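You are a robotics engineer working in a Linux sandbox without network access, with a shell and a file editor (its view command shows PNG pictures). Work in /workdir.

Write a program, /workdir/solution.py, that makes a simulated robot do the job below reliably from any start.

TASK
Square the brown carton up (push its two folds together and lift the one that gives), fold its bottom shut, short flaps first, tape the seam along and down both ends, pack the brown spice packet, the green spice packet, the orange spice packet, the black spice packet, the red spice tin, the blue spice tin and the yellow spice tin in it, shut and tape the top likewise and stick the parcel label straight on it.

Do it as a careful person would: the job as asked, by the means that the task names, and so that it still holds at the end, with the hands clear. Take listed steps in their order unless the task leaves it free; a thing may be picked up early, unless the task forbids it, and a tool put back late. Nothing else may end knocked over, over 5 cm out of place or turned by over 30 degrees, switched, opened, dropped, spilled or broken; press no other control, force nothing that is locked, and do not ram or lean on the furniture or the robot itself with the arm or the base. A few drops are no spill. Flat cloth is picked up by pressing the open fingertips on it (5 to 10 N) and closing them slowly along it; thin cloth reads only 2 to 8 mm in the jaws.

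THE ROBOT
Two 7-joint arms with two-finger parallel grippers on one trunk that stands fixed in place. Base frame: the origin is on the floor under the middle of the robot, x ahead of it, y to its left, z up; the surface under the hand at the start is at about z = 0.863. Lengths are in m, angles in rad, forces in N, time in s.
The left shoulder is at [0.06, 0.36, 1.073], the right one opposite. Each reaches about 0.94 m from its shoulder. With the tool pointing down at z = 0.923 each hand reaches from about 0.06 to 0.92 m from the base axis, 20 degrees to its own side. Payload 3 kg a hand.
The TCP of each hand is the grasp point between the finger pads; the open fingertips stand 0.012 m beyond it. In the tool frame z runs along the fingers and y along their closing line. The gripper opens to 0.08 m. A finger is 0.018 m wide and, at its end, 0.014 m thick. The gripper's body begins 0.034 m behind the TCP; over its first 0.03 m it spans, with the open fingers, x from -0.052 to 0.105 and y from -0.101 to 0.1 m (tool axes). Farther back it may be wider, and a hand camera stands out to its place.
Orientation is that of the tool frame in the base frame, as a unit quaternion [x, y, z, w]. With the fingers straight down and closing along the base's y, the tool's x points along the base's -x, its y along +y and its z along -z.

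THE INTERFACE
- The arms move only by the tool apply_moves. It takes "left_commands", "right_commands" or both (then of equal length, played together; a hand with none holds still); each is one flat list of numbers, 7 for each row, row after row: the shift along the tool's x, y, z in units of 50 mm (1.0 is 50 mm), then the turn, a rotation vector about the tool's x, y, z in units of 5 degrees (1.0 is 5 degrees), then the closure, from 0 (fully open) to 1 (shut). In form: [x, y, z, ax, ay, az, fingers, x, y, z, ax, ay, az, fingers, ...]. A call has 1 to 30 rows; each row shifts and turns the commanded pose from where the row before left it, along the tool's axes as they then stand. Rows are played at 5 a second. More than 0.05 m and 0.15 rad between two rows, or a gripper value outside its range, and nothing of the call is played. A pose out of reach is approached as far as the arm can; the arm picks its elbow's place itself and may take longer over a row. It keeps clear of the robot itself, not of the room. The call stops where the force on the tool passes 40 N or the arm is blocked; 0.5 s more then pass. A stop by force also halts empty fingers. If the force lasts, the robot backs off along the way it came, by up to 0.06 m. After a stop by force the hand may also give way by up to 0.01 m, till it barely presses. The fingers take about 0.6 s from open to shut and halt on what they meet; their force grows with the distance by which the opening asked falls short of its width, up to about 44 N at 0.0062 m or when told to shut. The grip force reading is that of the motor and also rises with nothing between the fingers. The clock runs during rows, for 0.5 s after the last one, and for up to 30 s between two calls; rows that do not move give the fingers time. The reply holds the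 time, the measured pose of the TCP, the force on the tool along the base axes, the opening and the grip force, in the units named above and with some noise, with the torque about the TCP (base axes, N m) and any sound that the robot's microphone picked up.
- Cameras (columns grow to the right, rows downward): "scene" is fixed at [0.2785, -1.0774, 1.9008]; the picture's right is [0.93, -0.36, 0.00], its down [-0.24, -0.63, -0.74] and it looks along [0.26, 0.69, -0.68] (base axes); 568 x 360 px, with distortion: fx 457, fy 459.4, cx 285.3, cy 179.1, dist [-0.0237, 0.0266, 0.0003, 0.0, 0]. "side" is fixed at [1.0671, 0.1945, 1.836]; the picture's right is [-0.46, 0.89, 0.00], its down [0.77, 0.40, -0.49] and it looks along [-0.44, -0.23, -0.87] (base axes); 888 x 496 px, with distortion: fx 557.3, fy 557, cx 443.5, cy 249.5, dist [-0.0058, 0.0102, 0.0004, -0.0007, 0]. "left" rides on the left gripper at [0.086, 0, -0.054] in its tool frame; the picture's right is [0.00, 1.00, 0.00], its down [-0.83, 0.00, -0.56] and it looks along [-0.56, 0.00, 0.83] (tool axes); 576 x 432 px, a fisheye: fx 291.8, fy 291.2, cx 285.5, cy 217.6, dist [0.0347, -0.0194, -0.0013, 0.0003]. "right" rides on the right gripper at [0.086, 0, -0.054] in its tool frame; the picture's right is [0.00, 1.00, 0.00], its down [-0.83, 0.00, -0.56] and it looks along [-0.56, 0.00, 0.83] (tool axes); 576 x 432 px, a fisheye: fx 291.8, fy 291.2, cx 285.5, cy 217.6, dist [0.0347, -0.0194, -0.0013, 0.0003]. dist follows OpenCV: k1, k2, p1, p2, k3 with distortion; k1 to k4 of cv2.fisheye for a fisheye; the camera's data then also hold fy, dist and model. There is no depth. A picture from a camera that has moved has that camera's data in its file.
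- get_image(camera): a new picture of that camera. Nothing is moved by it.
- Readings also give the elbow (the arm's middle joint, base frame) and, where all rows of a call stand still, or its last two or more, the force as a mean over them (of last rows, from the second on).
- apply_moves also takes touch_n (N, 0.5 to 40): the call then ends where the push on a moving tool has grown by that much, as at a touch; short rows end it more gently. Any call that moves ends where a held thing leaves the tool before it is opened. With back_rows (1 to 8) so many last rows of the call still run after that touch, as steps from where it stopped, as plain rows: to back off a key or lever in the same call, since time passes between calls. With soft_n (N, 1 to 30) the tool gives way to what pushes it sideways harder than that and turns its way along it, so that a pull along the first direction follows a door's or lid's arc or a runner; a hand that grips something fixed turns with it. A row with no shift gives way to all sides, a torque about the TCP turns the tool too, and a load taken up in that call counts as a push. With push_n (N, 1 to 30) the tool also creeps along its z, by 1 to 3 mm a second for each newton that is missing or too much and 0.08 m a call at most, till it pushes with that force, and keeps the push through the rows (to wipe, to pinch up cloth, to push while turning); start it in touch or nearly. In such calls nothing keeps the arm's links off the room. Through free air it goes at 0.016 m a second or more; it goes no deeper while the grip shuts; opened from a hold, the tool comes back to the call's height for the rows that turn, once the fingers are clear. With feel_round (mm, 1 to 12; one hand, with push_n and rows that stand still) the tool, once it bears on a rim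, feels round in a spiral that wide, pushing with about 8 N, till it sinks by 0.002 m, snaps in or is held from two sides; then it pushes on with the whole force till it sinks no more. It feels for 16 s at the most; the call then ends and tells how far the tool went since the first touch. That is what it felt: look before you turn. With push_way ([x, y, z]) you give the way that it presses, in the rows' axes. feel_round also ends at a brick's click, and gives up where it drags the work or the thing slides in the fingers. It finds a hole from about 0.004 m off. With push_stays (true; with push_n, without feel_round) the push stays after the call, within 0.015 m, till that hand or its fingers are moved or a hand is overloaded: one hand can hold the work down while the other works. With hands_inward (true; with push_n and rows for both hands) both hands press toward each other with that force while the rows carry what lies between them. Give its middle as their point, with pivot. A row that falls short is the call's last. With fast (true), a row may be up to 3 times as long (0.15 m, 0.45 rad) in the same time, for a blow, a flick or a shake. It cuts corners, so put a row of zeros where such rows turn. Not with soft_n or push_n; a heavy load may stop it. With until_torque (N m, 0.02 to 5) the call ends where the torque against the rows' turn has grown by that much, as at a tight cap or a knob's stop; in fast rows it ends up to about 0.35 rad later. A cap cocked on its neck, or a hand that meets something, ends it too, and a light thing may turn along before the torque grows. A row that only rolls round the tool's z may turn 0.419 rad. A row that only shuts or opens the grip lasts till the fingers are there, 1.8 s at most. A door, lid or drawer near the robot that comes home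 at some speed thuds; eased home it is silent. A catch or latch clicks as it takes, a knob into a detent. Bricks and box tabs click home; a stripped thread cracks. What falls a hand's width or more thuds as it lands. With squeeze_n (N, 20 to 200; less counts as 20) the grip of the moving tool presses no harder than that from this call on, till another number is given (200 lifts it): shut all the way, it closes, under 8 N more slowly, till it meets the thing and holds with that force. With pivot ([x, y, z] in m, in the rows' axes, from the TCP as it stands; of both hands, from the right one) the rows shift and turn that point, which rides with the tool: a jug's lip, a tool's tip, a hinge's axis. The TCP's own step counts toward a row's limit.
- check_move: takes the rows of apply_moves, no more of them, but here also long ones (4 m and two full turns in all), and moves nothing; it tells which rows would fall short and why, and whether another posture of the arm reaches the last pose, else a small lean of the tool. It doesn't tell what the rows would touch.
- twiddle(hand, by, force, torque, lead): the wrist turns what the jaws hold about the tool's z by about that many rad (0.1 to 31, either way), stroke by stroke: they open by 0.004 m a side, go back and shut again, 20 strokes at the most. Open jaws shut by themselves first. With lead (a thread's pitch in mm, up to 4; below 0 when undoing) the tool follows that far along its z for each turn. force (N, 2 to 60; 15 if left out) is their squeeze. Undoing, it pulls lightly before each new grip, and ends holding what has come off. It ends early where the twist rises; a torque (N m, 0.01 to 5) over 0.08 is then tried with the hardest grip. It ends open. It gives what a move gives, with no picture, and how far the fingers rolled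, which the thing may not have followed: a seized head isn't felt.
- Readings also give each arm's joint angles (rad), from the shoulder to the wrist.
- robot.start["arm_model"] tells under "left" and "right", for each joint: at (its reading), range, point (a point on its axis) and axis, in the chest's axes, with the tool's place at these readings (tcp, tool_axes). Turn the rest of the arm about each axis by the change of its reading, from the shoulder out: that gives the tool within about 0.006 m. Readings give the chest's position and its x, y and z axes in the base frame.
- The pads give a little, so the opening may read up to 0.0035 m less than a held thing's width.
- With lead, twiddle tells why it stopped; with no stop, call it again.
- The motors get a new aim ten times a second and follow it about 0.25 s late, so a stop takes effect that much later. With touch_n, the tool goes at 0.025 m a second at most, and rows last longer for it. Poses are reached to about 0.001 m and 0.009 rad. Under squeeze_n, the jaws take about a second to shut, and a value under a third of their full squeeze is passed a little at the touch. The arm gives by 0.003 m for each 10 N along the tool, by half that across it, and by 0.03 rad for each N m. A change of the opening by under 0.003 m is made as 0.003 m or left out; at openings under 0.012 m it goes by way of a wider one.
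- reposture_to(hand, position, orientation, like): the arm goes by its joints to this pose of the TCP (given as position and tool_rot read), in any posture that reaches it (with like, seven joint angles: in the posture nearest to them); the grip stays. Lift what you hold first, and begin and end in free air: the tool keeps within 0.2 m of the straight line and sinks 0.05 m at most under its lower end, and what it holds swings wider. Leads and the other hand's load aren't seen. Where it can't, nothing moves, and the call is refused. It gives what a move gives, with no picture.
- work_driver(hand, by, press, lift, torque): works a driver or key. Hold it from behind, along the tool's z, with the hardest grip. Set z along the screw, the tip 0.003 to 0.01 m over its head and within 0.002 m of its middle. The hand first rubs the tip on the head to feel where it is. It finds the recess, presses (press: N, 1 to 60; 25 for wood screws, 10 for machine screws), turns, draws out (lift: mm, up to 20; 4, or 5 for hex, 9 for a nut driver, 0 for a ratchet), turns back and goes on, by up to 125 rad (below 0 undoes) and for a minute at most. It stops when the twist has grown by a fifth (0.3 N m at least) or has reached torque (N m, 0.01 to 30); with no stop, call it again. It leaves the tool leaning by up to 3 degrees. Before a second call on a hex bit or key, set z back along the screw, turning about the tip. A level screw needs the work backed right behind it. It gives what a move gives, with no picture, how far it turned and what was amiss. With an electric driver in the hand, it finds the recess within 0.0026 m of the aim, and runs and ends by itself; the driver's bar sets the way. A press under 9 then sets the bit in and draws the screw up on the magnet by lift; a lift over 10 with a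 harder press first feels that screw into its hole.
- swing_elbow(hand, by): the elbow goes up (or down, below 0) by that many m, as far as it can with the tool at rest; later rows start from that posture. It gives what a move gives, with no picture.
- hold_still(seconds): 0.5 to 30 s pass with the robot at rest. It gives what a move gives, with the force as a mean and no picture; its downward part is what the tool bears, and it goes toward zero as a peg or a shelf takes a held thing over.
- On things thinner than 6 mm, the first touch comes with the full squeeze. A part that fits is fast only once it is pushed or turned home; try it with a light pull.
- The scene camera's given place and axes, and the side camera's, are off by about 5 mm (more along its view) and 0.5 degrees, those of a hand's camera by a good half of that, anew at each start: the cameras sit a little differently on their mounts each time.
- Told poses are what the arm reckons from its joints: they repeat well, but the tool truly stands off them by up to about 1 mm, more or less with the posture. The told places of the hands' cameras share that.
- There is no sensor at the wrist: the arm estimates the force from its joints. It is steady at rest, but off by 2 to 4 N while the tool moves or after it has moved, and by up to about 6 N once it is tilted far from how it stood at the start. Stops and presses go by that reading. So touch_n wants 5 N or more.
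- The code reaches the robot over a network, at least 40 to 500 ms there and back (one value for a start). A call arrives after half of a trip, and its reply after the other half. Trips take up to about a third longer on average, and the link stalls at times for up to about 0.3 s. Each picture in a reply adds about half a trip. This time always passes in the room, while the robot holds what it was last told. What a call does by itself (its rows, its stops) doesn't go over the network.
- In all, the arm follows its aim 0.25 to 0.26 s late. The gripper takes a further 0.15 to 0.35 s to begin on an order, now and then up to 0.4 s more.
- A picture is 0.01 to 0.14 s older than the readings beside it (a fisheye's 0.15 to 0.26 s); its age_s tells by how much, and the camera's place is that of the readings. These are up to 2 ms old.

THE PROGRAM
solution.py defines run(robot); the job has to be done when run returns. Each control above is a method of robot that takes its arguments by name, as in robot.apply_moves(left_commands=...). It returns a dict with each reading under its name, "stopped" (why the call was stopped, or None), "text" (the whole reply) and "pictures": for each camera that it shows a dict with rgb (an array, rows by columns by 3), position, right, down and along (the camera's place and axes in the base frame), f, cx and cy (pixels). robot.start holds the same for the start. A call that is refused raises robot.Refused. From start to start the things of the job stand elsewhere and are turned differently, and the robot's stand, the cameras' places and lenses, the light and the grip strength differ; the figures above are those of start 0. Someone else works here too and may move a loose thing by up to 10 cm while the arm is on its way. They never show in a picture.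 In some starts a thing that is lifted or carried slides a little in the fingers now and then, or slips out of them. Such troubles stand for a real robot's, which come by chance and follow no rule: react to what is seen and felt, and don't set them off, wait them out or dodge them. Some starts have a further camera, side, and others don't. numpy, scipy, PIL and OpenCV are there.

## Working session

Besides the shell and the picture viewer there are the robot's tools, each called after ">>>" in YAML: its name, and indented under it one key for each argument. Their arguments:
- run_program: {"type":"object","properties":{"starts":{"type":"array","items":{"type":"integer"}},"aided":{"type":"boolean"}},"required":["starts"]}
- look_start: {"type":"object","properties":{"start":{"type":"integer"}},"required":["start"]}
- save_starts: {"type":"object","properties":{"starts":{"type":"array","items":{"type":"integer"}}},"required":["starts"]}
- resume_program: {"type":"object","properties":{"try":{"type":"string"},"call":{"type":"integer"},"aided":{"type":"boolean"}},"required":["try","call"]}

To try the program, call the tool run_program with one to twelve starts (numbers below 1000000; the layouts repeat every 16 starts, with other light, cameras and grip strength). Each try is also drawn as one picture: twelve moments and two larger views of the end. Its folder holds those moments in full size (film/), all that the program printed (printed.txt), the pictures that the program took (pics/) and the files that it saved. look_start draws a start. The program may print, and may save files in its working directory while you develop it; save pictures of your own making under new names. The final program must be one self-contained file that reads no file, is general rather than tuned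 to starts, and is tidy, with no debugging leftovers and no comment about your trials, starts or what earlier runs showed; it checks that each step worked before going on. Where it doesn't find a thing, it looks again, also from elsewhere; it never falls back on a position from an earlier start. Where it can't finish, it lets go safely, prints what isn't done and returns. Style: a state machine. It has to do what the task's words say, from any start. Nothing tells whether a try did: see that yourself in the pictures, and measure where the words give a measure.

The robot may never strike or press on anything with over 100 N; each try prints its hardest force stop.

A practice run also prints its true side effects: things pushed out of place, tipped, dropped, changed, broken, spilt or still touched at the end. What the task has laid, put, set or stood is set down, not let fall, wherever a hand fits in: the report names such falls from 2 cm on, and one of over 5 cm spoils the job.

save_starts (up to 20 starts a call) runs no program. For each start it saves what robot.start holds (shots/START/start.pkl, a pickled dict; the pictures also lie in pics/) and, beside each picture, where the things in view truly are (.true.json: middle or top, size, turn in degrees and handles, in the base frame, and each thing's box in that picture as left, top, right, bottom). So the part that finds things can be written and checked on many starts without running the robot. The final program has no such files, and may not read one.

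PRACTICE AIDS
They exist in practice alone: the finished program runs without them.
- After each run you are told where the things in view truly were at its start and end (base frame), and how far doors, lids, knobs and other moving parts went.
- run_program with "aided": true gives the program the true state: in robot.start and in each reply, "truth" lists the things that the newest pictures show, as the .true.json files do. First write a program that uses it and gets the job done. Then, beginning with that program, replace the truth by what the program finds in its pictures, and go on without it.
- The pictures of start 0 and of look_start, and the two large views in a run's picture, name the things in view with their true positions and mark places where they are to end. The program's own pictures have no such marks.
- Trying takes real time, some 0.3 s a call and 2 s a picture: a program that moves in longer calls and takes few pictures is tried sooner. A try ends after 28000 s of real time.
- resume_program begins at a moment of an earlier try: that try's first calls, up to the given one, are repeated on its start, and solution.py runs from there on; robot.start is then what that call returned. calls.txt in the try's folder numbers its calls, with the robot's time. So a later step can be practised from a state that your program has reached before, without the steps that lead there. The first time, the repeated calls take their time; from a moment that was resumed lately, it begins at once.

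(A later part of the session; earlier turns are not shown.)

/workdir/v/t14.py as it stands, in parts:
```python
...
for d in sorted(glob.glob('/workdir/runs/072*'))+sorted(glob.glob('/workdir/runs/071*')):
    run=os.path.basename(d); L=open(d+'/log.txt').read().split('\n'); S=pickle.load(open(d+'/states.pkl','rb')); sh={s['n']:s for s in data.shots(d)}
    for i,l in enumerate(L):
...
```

```bash
cd /workdir; cat dev/b_sight.py; cat dev/z_dev.py | head -85
```

```text
# ---------------------------------------------------------------- the shapes of things

HALF_L, HALF_W, FLAP = 0.122, 0.0875, 0.085
ITEMS = ("brown", "green", "orange", "black", "red", "blue", "yellow")
TINS = ITEMS[4:]


def block(x0, x1, y0, y1, z0, z1):
    return np.array([(x, y, z) for z in (z0, z1) for x in (x0, x1) for y in (y0, y1)], float)


def drum(x, y, r, z0, z1, arc=range(0, 360, 20)):
    return np.array([(x + r * cosd(a), y + r * sind(a), z) for z in (z0, z1) for a in arc])


def drawing(*corners):
    """A drawing on the leaning page of the leaflet, from its corners as (sideways, height)."""
    return np.array([(h / 2, -u, h) for u, h in corners])


# A thing is a list of convex parts, each with its colour, in the thing's own axes and above the table.
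SHAPES = {
    **{name: [(name, block(-0.035, 0.035, -0.022, 0.022, 0, 0.038))] for name in ITEMS[:4]},
    **{name: [(name, drum(0, 0, 0.0235, 0.008, 0.039))] for name in TINS},
    "flat": [("card", block(-0.206, 0.206, -0.1355, 0.1355, 0, 0.01))],
    "gun": [("red", drum(0.1315, 0.027, 0.036, 0.054, 0.055)), ("red", block(-0.067, 0.067, -0.011, 0.011, 0.016, 0.042))],
    "gun upside down": [("red", drum(0.1315, -0.027, 0.036, 0.054, 0.055, range(210, 331, 20))),
                        ("red", block(-0.067, 0.052, -0.011, 0.011, 0.01, 0.036))],
    "feeder": [("dark", block(-0.028, 0.08, -0.059, 0.059, 0, 0.074)), ("print", block(-0.057, 0.057, -0.038, 0.038, 0.075, 0.075))],
    "label": [("pale", block(-0.038, 0.057, -0.038, 0.038, 0.105, 0.105))],
    "leaflet": [("ink", drawing((-0.146, 0.055), (-0.113, 0.082), (-0.05, 0.062), (-0.052, 0.035), (-0.085, 0.013), (-0.144, 0.033))),
                ("ink", drawing((0.054, 0.014), (0.054, 0.076), (0.151, 0.076), (0.151, 0.014))),
                ("ink", drawing((-0.097, 0.142), (-0.065, 0.158), (-0.005, 0.14), (-0.006, 0.115), (-0.035, 0.097), (-0.094, 0.118)))],
}
FALLEN = {"gun": ["gun upside down"]}
YAWS = {**{name: range(0, 180, 20) for name in ITEMS}, **dict.fromkeys(TINS, [0]),
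        "flat": range(0, 180, 6), "gun": range(0, 360, 10), "feeder": range(-45, 46, 10), "leaflet": range(-40, 41, 5)}


def lying_tube(angle):
    """The opened carton on its side, about the middle of its lower wall, with its narrow walls at that angle."""
    corners = block(-0.1233, 0.1233, -0.1355, 0.1355, 0, 1)
    return [("card", corners * [1, 1, 0.007 + 0.171 * sind(angle)] + 0.171 * cosd(angle) * corners[:, 2:] * X)]


def standing(height, angle):
    """The upright carton, with its upper long flaps hinged at that height and folded in by that angle."""
    ridge, top = 0.088 - FLAP * sind(angle), height + FLAP * cosd(angle) + 0.001
    return [("card", np.vstack([block(-0.1205, 0.1205, -0.087, 0.087, height - 0.101, height),
                                block(-0.121, 0.121, -0.079, 0.079, 0, height if angle else top),
                                block(-0.112, 0.112, -0.087, 0.087, 0, height), block(-0.112, 0.112, -ridge, ridge, top, top)]))]


def placed(points, pose):
    """Points of a thing in the base frame, for its pose: x, y, yaw and, for a carton that is not quite square, skew."""
    yaw, skewed = pose[2], sum(pose[2:])
    return np.asarray(points, float) @ [[cosd(yaw), sind(yaw), 0], [-sind(skewed), cosd(skewed), 0], Z] + [pose[0], pose[1], TABLE]


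# ---------------------------------------------------------------- sight

# Hue, its spread, and the saturation from which a colour counts in full.
HUES = {"brown": (19, 5, 0.48), "green": (96, 22, 0.33), "orange": (31, 5, 0.6), "red": (1, 8, 0.48),
        "blue": (220, 20, 0.42), "yellow": (48, 7, 0.68), "card": (29, 10, 0.3), "ink": (26, 14, 0.28)}
CELL = 0.004
AREA = np.stack(np.meshgrid(np.arange(0.15, 1.15, CELL), np.arange(-0.85, 0.65, CELL), [TABLE], indexing="ij"), -1)[:, :, 0]


def ramp(v, none, full):
    return np.clip((v - none) / (full - none), 0, 1)


class View:
    """A picture of a hand camera, with its colours taken relative to those of the bare table."""

    def __init__(self, picture, hand, opening, mount):
        self.picture, self.hand = picture, hand
        self.remount(mount)
        rgb = cv2.GaussianBlur(np.float32(picture["rgb"]), (0, 0), 0.8)
        row, column = np.indices(rgb.shape[:2]) - np.array([picture["cy"], picture["cx"]])[:, None, None]
        aside = abs(column) - 1180 * opening
        finger = (row > 64) & (aside > -10) & (aside < 58 + 1.1 * (row - 64))
        self.hidden = finger | (row > 155) | (np.hypot(row, column) > 1.07 * picture["f"])
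        self.maps = {}

        bare = self.sample(rgb, AREA[40:190:3, 70:295:3]).reshape(-1, 3)
        bare = bare[~np.isnan(bare[:, 0])]
        bare = bare[bare.min(1) >= 0.8 * bare.max(1)] if len(bare) > 200 else rgb.reshape(-1, 3)
        white = np.median(bare[bare[:, 1] >= np.median(bare[:, 1])], axis=0)
        self.hue, saturation, self.value = cv2.split(cv2.cvtColor(np.float32(rgb / white), cv2.COLOR_RGB2HSV))
        self.saturation = saturation * self.value / (self.value + 0.04)

    def remount(self, mount):
        """Corrects the camera's told place by a shift and a small turn in its own axes."""
        told = np.array([self.picture[k] for k in ("right", "down", "along")], float)
        self.eye = self.picture["position"] + mount[:3] @ told
        self.axes = Rotation.from_rotvec(mount[3:]).as_matrix().T @ told
        self.plans = {}

    def cast(self, points):
        """The places on the table that these points hide."""
        return self.eye + (points - self.eye) * ((self.eye[2] - TABLE) / np.maximum(self.eye[2] - points[:, 2:], 0.01))

    def sample(self, image, points):
        """What a picture-sized array holds where the points show, and NaN where they don't."""
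        x, y, z = np.moveaxis((points - self.eye) @ self.axes.T, -1, 0)
        c, r = self.picture, np.maximum(np.hypot(x, y), 1e-9)
        angle = np.minimum(np.arctan2(r, z), 1.3)
        scale = angle * np.polyval([*c["dist"][::-1], 1], angle ** 2) / r
        u, v = np.float32(x * scale * c["f"] + c["cx"]), np.float32(y * scale * c["fy"] + c["cy"])
        values = cv2.remap(image, u, v, cv2.INTER_LINEAR, borderMode=cv2.BORDER_REPLICATE)
        values[cv2.remap(self.hidden.view(np.uint8), u, v, cv2.INTER_NEAREST, borderValue=1) > 0] = np.nan
        return values

    def likeness(self, colour):
        """From 0 to 1 for each pixel."""
        if colour not in self.maps:
            if colour in HUES:
                hue, spread, full = HUES[colour]
                like = np.exp(-0.5 * (wrap(self.hue - hue) / spread) ** 2) * ramp(self.saturation, 0.05, full)
                like = like * (ramp(self.saturation, 0.75, 0.5) if colour == "card" else 1)
            elif colour == "black":
                like = cv2.morphologyEx(ramp(self.value, 0.75, 0.27) * ramp(self.saturation, 0.45, 0.25), cv2.MORPH_CLOSE, np.ones((7, 7)))
            elif colour == "dark":
                like = ramp(self.value, 0.75, 0.4) * ramp(self.saturation, 0.45, 0.25)
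            elif colour == "pale":
                like = ramp(self.value, 0.35, 0.6) * ramp(self.saturation, 0.28, 0.12)
            else:
                like = 1 - self.likeness("dark")
            self.maps[colour] = np.float32(like)
        return self.maps[colour]

    def contrast(self, colour, corners, reach):
        """Round the outline of a convex part: by how much more of its colour there is just inside than just outside."""
        ahead = corners.mean(0) - self.eye
        plane = tool(ahead, self.axes[0])[:, :2]
        rays = corners - self.eye
        flat = rays @ plane * (ahead @ ahead / np.maximum(rays @ ahead, 1e-3))[:, None]
        hull = flat[cv2.convexHull(np.float32(flat), returnPoints=False)[:, 0]]
        edges = np.roll(hull, -1, axis=0) - hull
        lengths = np.linalg.norm(edges, axis=1) + 1e-9
        ends = np.cumsum(lengths)
        along = (np.arange(90) + 0.5) / 90 * ends[-1]
        k = np.searchsorted(ends, along)
        way = edges[k] / lengths[k, None]
        points = hull[k] + way * (along - ends[k] + lengths[k])[:, None]
        offsets = reach * np.array([-7, -5, -3, -1, 1, 3, 5, 7])[:, None, None] / 8
        values = self.sample(self.likeness(colour), self.eye + ahead + (points + offsets * way[:, ::-1] * [1, -1]) @ plane.T)
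        steps = values[:4].mean(0) - values[4:].mean(0)
        return steps[~np.isnan(steps)]


def plan(views, colour, height):
    """A map, seen from above, of where a colour shows at some height over the table."""
    for v in views:
        if (colour, height) not in v.plans:
            v.plans[colour, height] = v.sample(v.likeness(colour), AREA + height * Z)
    maps = np.array([v.plans[colour, height] for v in views])
    return np.nansum(maps, axis=0) / np.maximum((~np.isnan(maps)).sum(0), 1).astype(np.float32)


def agreement(views, parts, pose, reach=0.005):
    """How well a thing at that pose explains the pictures: near 1 at best, near 0 where it is not there or not in sight."""
    steps = np.concatenate([v.contrast(colour, placed(corners, pose), reach) for colour, corners in parts for v in views])
    return float(steps.sum() / max(len(steps), 45 * len(parts)))


def refine(views, parts, pose, spread=0.012):
    """The pose near this one that explains the pictures best, and its agreement."""
    size = max(np.ptp(np.vstack([c for _, c in parts])[:, :2], axis=0)) / 2
    for reach in np.geomspace(spread, 0.005, 2 if spread < 0.02 else 3):
        simplex = np.vstack([pose, pose + np.diag([reach, reach] + [math.degrees(reach / size)] * (len(pose) - 2)) * 0.6])
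        best = minimize(lambda p: -agreement(views, parts, p, reach), pose, method="Nelder-Mead",
                        options={"initial_simplex": simplex, "xatol": 0.1, "fatol": 0.001, "maxfev": 30 * len(pose)})
        pose = best.x
    return pose, -best.fun


def search(views, parts, yaws, where):
    """The best pose for a thing among the cells `where`, and its agreement."""
    scores = []
    for yaw in yaws:
        total = 0
        for colour, corners in parts:
            cells = placed(corners, (0, 0, yaw))[:, 1::-1] / CELL
            n = int(abs(cells).max()) + 6
            inside = cv2.fillConvexPoly(np.zeros((2 * n + 1, 2 * n + 1), np.float32), cv2.convexHull(np.int32(np.round(cells + n))), 1)
            round_it = cv2.dilate(inside, np.ones((7, 7))) - inside
            height = round(float(corners[:, 2].max() if len(corners) > 6 else corners[:, 2].mean()), 3)
            total = total + cv2.filter2D(plan(views, colour, height), -1, inside / inside.sum() - round_it / round_it.sum())
        scores.append(total)
    best, found = np.where(where, np.max(scores, axis=0), -9), []
    while len(found) < (2 if any(a > 0.25 for _, a in found) else 8):
        i, j = np.unravel_index(np.argmax(best), best.shape)
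        starts = [np.array([*AREA[i, j, :2], yaw]) for yaw in yaws]
        found.append(refine(views, parts, max(starts, key=lambda pose: agreement(views, parts, pose, 0.012))))
        best[max(i - 10, 0):i + 11, max(j - 10, 0):j + 11] = -9
    return max(found, key=lambda f: f[1])


def find_mounts(views):
    """How the two cameras truly sit on the hands: so that all views agree on where the table's pattern lies."""
    step = 0.0015
    cells = np.stack(np.meshgrid(np.arange(0.25, 0.95, step), np.arange(-0.6, 0.45, step), [TABLE], indexing="ij"), -1)[:, :, 0]
    patterns, bare = [], []
    for v in views:
        value = np.nan_to_num(v.sample(v.value, cells)) + 0.01
        patterns.append(np.uint8(np.clip(128 + 400 * (value / cv2.GaussianBlur(value, (0, 0), 8) - 1), 0, 255)))
        bare.append(cv2.erode(np.uint8(v.sample(v.likeness("pale"), cells) > 0.5), np.ones((25, 25))))
    pairs = []
    for a, b in itertools.combinations(range(len(views)), 2):
        here = cv2.goodFeaturesToTrack(patterns[a], 40, 0.1, 25, mask=bare[a] & bare[b], blockSize=15)
        if here is not None:
            there, found, _ = cv2.calcOpticalFlowPyrLK(patterns[a], patterns[b], here, None, winSize=(27, 27), maxLevel=2)
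            ends = [cells[0, 0] + step * p[found > 0] @ np.array([Y, X]) for p in (here, there)]
            pairs.append([(views[k], (p - views[k].eye) @ views[k].axes.T) for k, p in zip((a, b), ends)])

    def misfit(sigmas):
        mounts = dict(zip(HANDS, sigmas.reshape(2, 6) * np.repeat([0.003, 0.005], 3)))
        for v in views:
            v.remount(mounts[v.hand])
        gaps = [np.subtract(*(v.cast(v.eye + rays @ v.axes) for v, rays in pair))[:, :2].ravel() for pair in pairs]
        return np.concatenate([sigmas, *(g / 0.001 for g in gaps)]), mounts

    return misfit(least_squares(lambda s: misfit(s)[0], np.zeros(12), loss="cauchy").x)[1]


def table_edges(views):
    """The x of the table's near edge and the y of its left edge."""
    pale = np.max([np.nan_to_num(v.sample(v.likeness("pale"), AREA)) for v in views], axis=0) > 0.9
    x, y = AREA[:, 0, 0], AREA[0, :, 1]
    near = x[(pale[:, abs(y - 0.05) < 0.3].mean(1) < 0.3) & (x < 0.34)]
    left = y[(pale[abs(x - 0.55) < 0.22].mean(0) < 0.3) & (y > 0.3)]
    return max(near, default=0.25), min(left, default=0.5)


def slotted_end(views, pose):
    """The flat carton's pose, turned so that its x runs from the narrow upper wall to the wide one."""
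    slots = np.array([(-0.033, y, 0.009) for y in np.linspace(0.06, 0.125, 8) for y in (y, -y)])

    def shade(yaw):
        across = placed(slots, (*pose[:2], yaw)) + np.linspace(-0.008, 0.008, 9)[:, None, None] * (turn(Z, yaw) @ X)
        values = np.hstack([v.sample(v.value, across) for v in views])
        return np.nanmean(values.min(0) / values.max(0))
    return np.array([*pose[:2], wrap(min((pose[2], pose[2] + 180), key=shade), -90)])

# ---------------- dev harness ----------------
import pickle, json, time, os
STD=('t:','stops so far','left_','right_','chest','left joints allow','right joints allow')
def f3(v,n=3): return '('+','.join('%.*f'%(n,x) for x in v)+')'
LOGF=open('log.txt','w'); JF=open('readings.txt','w')
def log(*a,**k): print(*a,file=LOGF,flush=True)
class Log:
    def __init__(s,robot):
        s._r=robot; s.start=robot.start; s.Refused=robot.Refused; s.n=0; s.truth={}; s.take(robot.start); s.quiet=False; s.abort=True; s.shots=[]; s.tag=''; s.op={}
    def take(s,r):
        s.now=r.get('truth',[]) or []
        for t in s.now: s.truth[t['name']]=t
    def brief(s):
        o=[]
        for t in s.now:
            n=t['name'].replace('brown carton','').strip()
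            if 'now' in t: o.append('%s=%.1f'%(''.join(w[0] for w in n.split()),t['now']))
            elif n=='': o.append('C%s y%.0f t%.0f'%(f3(t['centre']),t['yaw'],t['tilt']))
        return ' '.join(sorted(o))
    def __getattr__(s,name):
        fn=getattr(s._r,name)
        def call(**kw):
            s.n+=1
            try: r=fn(**kw)
            except s._r.Refused as e:
                log('#%d %s REFUSED %s'%(s.n,name,e)); raise
            if 'truth' in r: s.take(r)
            extra=[l for l in r['text'].split('\n') if not l.startswith(STD) and l!='taken' and l!=r.get('stopped')]
            if name=='get_image':
                s.shots.append(dict(tag=s.tag,opening=s.op.get(kw['camera']),hand=kw['camera'],pic={k:v for k,v in r['pictures'][kw['camera']].items() if k!='rgb'},truth=r.get('truth'),n=s.n)); pickle.dump(s.shots,open('shots.pkl','wb'))
                if not s.quiet: log('#%d img %s %s'%(s.n,kw['camera'],s.brief()))
                return r
            hs=[h for h in HANDS if h+'_commands' in kw or kw.get('hand')==h] or list(HANDS)
            o='#%d %s t%.0f'%(s.n,'' if name=='apply_moves' else name,r.get('t',0))
            if 'left_position' in r:
                s.op={h:r[h+'_opening'] for h in HANDS}; s.J={h:r[h+'_joint angles'] for h in HANDS}
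                print(json.dumps(dict(n=s.n,tag=s.tag,**{k:np.asarray(v).tolist() for k,v in r.items() if k.startswith(('left_','right_'))})),file=JF,flush=True)
                for h in hs: o+=' %s%s F%s o%.4f'%(h[0].upper(),f3(r[h+'_position'],4),f3(r[h+'_ft_force'],1),r[h+'_opening'])
            if name=='reposture_to': o+=' J'+f3(s.J[kw['hand']],2)
            if not s.quiet or r.get('stopped'): log(o,s.brief(),'STOP:'+str(r['stopped'])[:110] if r.get('stopped') else '',' | '.join(extra)[:400],flush=True)
            if s.abort and r.get('stopped') and 'touch_n' not in kw:
                s._r.get_image(camera='scene'); raise RuntimeError('stop')
            return r
        return call

def joints(A): log('   J',A.last['left_joint angles'],A.last['right_joint angles'])
def dump(r):
    for t in r.now:
        if 'spice' not in t['name']: log('  ',{k:v for k,v in t.items() if k not in('box','moves','shut_open','size','handles','axis')})
STATES='survey clear slide square stand place fold tape flip pack label smooth tidy'.split()
class Halt(Exception): pass
_refine=refine
def dev(robot,saved=None,until=None,hook=None):
    r=Log(robot); r.abort=False
    if saved: r.n=saved['n']; r.start=r.hold_still(seconds=0.5)
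    j=Job(r); dumps=[]; state='survey'
    if saved:
        j.room.at,j.room.edges=saved['at'],saved['edges']; j.room.form={**{k:k for k in SHAPES},**saved.get('form',{})}; j.__dict__.update(saved['job']); state=saved['state']
        j.box=Box(*saved['box']) if saved['box'] else None
        if not saved.get('off'): j.arms.aim,j.arms.told_opening=saved['aim'],saved['told']
    def wrapstate(name,fn):
        def call():
            r.tag=name; log('== %s (%s, try %d) @%d'%(name,j.side,j.attempt,r.n))
            dumps.append(pickle.loads(pickle.dumps(dict(n=r.n,state=name,at=j.room.at,form=j.room.form,edges=j.room.edges,box=j.box and (j.box.pose,j.box.height),aim=j.arms.aim,told=j.arms.told_opening,job={k:v for k,v in j.__dict__.items() if k not in('robot','arms','room','box','views') and not callable(v) and k!='put_back'}))))
            pickle.dump(dumps,open('states.pkl','wb'))
            if until and (name==until or name+j.side==until): raise Halt
            try: return fn()
            except (Trouble,robot.Refused) as e: log('!! %s: %s'%(name,e)); r.get_image(camera='scene'); raise
        return call
    for name in STATES:
        if hasattr(j,name): setattr(j,name,wrapstate(name,getattr(j,name)))
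    fd=j.find
    def find(views,names):
        m=fd(views,names); log('.. found',*['%s%s'%(j.room.form[n],f3(j.room.at[n])) for n in names if n not in m and (n in j.lifted or len(names)==1)],'missing' if m else '',*m); return m
    j.find=find
    fc=j.find_carton
    def find_carton(shapes,near,*a):
        pose,key=fc(shapes,near,*a); T={t['name']:t for t in r.now}; o=''
        if 'brown carton' in T:
            c=T['brown carton']; C=np.array(c['centre']); w=T.get('brown carton back wall'); e=turn(Z,c['yaw'])@X
            if 'flat' in j.room.at: C=C+0.0855*e
            elif c["tilt"]>60: C=C+0.0872*np.cross(e,Z)*np.sign(np.cross(e,Z)[:2]@(pose[:2]-C[:2]))
            o='err(%.0f,%.0f,%.1f)'%(*((pose[:2]-C[:2])*1e3),wrap(pose[2]-c['yaw'],0,180))
        log('-- carton %s key %s %s'%(f3(pose),key,o)); return pose,key
```

```bash
cd /workdir; grep -l "left the tool" runs/*/log.txt | tr '\n' ' '; echo; for f in $(grep -l "left the tool" runs/0[5-7]*/log.txt); do awk -v f=$f '/^==/{s=$2} /left the tool/{print f, s, substr(prev,1,75), "=>", substr($0,1,75)} /^#/{prev=$0}' $f; done | sed 's/runs\///;s/\/log.txt//;s/F([^)]*)//g' | cut -c1-190 | tail -30
```

```text
runs/043_start16/log.txt runs/044_start19/log.txt runs/044_start24/log.txt runs/045_start19/log.txt runs/045_start24/log.txt runs/068_start18/log.txt runs/072_start16/log.txt runs/072_start19/log.txt runs/072_start24/log.txt runs/076_start24/log.txt 
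068_start18 label #356  t978 R(0.6995,-0.5931,0.9676)  o0.0030 C(0.534,-0.067 => #357  t980 R(0.6983,-0.5924,1.0347)  o0.0003 C(0.534,-0.067
068_start18 label #357  t980 R(0.6983,-0.5924,1.0347)  o0.0003 C(0.534,-0.067 => !! label: stopped in row 9 (right hand): the held thing left the tool; the 
072_start16 tape #329  t748 R(0.6931,-0.3641,0.8873)  o0.0221 C(0.535,-0.068, => #330  t750 R(0.6931,-0.3644,1.0457)  o0.0000 C(0.535,-0.068,
072_start19 clear #36  t81 L(0.6247,0.2717,0.8895)  o0.0474 C(0.559,-0.065,0.8 => #37  t83 L(0.6244,0.2712,0.9555)  o0.0413 C(0.559,-0.065,0.
072_start19 pack #336 img right C(0.471,-0.122,0.915) y142 t90 btf=1.4 bw=90.5 ftf=1.4 rbf=8 => #337  t761 L(0.5195,0.0789,1.1129)  o0.0253 C(0.471,-0.122,0
072_start19 tape #511  t1161 R(0.4513,-0.1990,1.2507)  o0.0221 C(0.536,-0.06 => #512  t1164 R(0.4993,-0.3276,1.2015)  o0.0000 C(0.536,-0.069
072_start19 tape #532  t1197 R(0.5859,-0.3101,0.8872)  o0.0221 C(0.536,-0.069 => #533  t1199 R(0.5868,-0.3105,1.0103)  o0.0000 C(0.536,-0.069
072_start24 tape #105  t266 R(0.6468,-0.4220,0.8879)  o0.0220 C(0.533,-0.067 => #106  t269 R(0.6459,-0.4220,1.0744)  o0.0000 C(0.533,-0.067,0
076_start24 tape #191  t492 R(0.4511,-0.2012,1.2491)  o0.0220 C(0.533,-0.068 => #192  t495 R(0.4841,-0.2860,1.2162)  o0.0000 C(0.463,0.069,
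```

```bash
cd /workdir
cat dev/ed.py dev/res.py dev/mk.sh dev/ov.py dev/sm.sh; dev/sm.sh 072_start22 | cut -c1-250 | head -20; grep '^==' runs/072_start22/log.txt | tr '\n' ' '; echo; grep '^==' runs/072_start27/log.txt | tr '\n' ' '
```

```text
def sub(path,old,new):
    s=open(path).read(); assert s.count(old)==1,(s.count(old),old); open(path,'w').write(s.replace(old,new))
def between(path,a,b,new):
    s=open(path).read(); assert s.count(a)==1,(s.count(a),a); i=s.index(a); j=s.index(b,i) if b else len(s); open(path,'w').write(s[:i]+new+s[j:])
J='/workdir/dev/d_job.py'; C='/workdir/dev/c_room.py'; A='/workdir/dev/a_motion.py'; B='/workdir/dev/b_sight.py'; ZD='/workdir/dev/z_dev.py'
#!/usr/bin/env python3
"""res.py RUN CALL [state]: prints a line SAVED=... for the state that began at that call"""
import sys,pickle,base64,glob,os
d=glob.glob('/workdir/runs/%s*'%sys.argv[1])[0]
S=[s for s in pickle.load(open(d+'/states.pkl','rb')) if s['n']==int(sys.argv[2])][-1]
if len(sys.argv)>3: S['state']=sys.argv[3]
S['off']=int(os.environ.get('OFF',0)); S['n']+=S['off']
print('import base64\nSAVED=pickle.loads(base64.b64decode(%r))'%base64.b64encode(pickle.dumps(S)).decode())
#!/bin/bash
# build dev solution: parts + harness + experiment from stdin
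cd /workdir; cat dev/[a-y]_*.py dev/z_dev.py - > solution.py; python3 -m py_compile solution.py
"""helpers: views from a run's shots, overlays"""
exec(open('/workdir/dev/lib.py').read())
import data,pickle,os
from PIL import Image
def run_dir(n): return sorted(glob.glob('/workdir/runs/%s*'%n))[0]
def mounts_of(d): return pickle.load(open((d if os.path.exists(d+'/states.pkl') else run_dir('054'))+'/states.pkl','rb'))[-1]['job']['mounts']
def views_of(run,ns):
    d=run_dir(run); M=mounts_of(d); S={s['n']:s for s in data.shots(d)}
    return [View(data.pic(S[n]),S[n]['hand'],S[n]['opening'],M[S[n]['hand']]) for n in ns]
def pix(v,P):
    x,y,z=((np.atleast_2d(P)-v.eye)@v.axes.T).T; c=v.picture; r=np.maximum(np.hypot(x,y),1e-9); a=np.arctan2(r,z); s=a*np.polyval([*c['dist'][::-1],1],a*a)/r
    return np.c_[x*s*c['f']+c['cx'],y*s*c['fy']+c['cy']]
def draw(v,parts=(),pose=None,like=None,pts=None):
    im=np.ascontiguousarray(v.picture['rgb'] if like is None else np.uint8(np.dstack([v.likeness(like)*255]*3)))
    im=im.copy()
    for col,c in parts:
        P=placed(c,pose); ahead=P.mean(0)-v.eye; pl=tool(ahead,v.axes[0])[:,:2]; R=P-v.eye; f=R@pl/(R@ahead)[:,None]
        H=P[cv2.convexHull(np.float32(f),returnPoints=False)[:,0]]
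        for a,b in zip(H,np.roll(H,-1,0)):
            for u in pix(v,np.linspace(a,b,25)): cv2.circle(im,(int(round(u[0])),int(round(u[1]))),0,(255,0,255),-1)
    if pts is not None:
        for u in pix(v,pts): cv2.circle(im,(int(round(u[0])),int(round(u[1]))),1,(0,255,255),-1)
    return im[::-1,::-1]
def sheet(ims,cols,scale=1,out='/workdir/v/m.png'):
    h,w=ims[0].shape[:2]; ims=list(ims)+[np.zeros_like(ims[0])]*(-len(ims)%cols)
    W=np.vstack([np.hstack(ims[i:i+cols]) for i in range(0,len(ims),cols)])
    Image.fromarray(W).resize((int(W.shape[1]*scale),int(W.shape[0]*scale)),Image.LANCZOS).save(out)
def wall(run,n=None,pose=(0.5375,0.018,170),h=0.187,k=-1,hand='left'):
    d=run_dir(run); n=n or [s['n'] for s in data.shots(d) if s['hand']==hand][-1]
    v,=views_of(run,[n]); b=Box(pose,h); v.hidden[:]=False
    P=b.at(k*0.1235,0,0)+np.arange(-0.1,0.1,0.0005)[None,:,None]*b.s+np.arange(0.02,-0.12,-0.0005)[:,None,None]*Z
    im=np.dstack([np.nan_to_num(v.sample(np.float32(v.picture['rgb'][...,c]),P)) for c in range(3)]).astype(np.uint8).copy()
    for u in np.arange(0,0.11,0.02): cv2.line(im,(0,int((u+0.02)/0.0005)),(30,int((u+0.02)/0.0005)),(0,0,0)); cv2.putText(im,'%d'%round(u*1000),(32,int((u+0.02)/0.0005)+4),0,0.4,(0,0,0))
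    return im
#!/bin/bash
# summary of runs: states, troubles, vision errors
for d in /workdir/runs/${1:-$(basename $(/workdir/dev/last.sh) | cut -c1-3)}*; do echo "# $(basename $d)"; grep -E '^(==|!!|--)' $d/log.txt | sed 's/ (\(bottom\|top\), try 0)//; s/^== //; s/-- carton ([^)]*) key/c/' | tr '\n' ';' | cut -c1-${W:-1500}; echo; tail -n 3 $d/printed.txt | cut -c1-300; done
# 072_start22
survey @0;clear @9;clear @19;clear @29;!! clear: not where it was: red;clear (bottom, try 1) @39;clear (bottom, try 1) @53;slide @60;c 0 err(-1,-2,0.7);c 0 err(-0,-0,-0.2);clear (bottom, try 1) @71;clear (bottom, try 1) @88;slide @94;c 0 err(0,-0,-0.

clear: not where it was: red
label: stopped in row 2 (right hand): the force on the tool passed its limit at 40 N (the readings are from after the stop); the commanded pose is now the measured one
== survey (bottom, try 0) @0 == clear (bottom, try 0) @9 == clear (bottom, try 0) @19 == clear (bottom, try 0) @29 == clear (bottom, try 1) @39 == clear (bottom, try 1) @53 == slide (bottom, try 0) @60 == clear (bottom, try 1) @71 == clear (bottom, try 1) @88 == slide (bottom, try 0) @94 == clear (bottom, try 1) @104 == clear (bottom, try 1) @121 == slide (bottom, try 0) @129 == clear (bottom, try 1) @139 == slide (bottom, try 0) @146 == clear (bottom, try 1) @156 == slide (bottom, try 0) @162 == clear (bottom, try 1) @172 == slide (bottom, try 0) @179 == clear (bottom, try 1) @189 == slide (bottom, try 0) @196 == clear (bottom, try 1) @206 == slide (bottom, try 0) @212 == clear (bottom, try 1) @222 == slide (bottom, try 0) @228 == clear (bottom, try 1) @238 == slide (bottom, try 0) @245 == clear (bottom, try 1) @255 == square (bottom, try 0) @261 == stand (bottom, try 0) @278 == place (bottom, try 0) @294 == fold (bottom, try 0) @303 == tape (bottom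, try 0) @320 == flip (bottom, try 0) @361 == place (top, try 0) @374 == pack (top, try 0) @383 == pack (top, try 0) @407 == pack (top, try 0) @425 == pack (top, try 0) @444 == pack (top, try 0) @459 == pack (top, try 0) @477 == pack (top, try 0) @495 == place (top, try 0) @510 == fold (top, try 0) @522 == tape (top, try 0) @540 == label (top, try 0) @579 == label (top, try 1) @590 == smooth (top, try 0) @614 == tidy (top, try 0) @627 == end @627 
== survey (bottom, try 0) @0 == clear (bottom, try 0) @9 == clear (bottom, try 0) @19 == clear (bottom, try 0) @29 == slide (bottom, try 0) @29 == clear (bottom, try 0) @39 == square (bottom, try 0) @39 == stand (bottom, try 0) @56 == place (bottom, try 0) @71 == fold (bottom, try 0) @80 == tape (bottom, try 0) @97 == flip (bottom, try 0) @135 == place (top, try 0) @148 == pack (top, try 0) @157 == pack (top, try 0) @179 == pack (top, try 0) @197 == pack (top, try 0) @215 == pack (top, try 1) @225 == pack (top, try 2) @242 == pack (top, try 3) @259 == pack (top, try 4) @276 == end @293 
```

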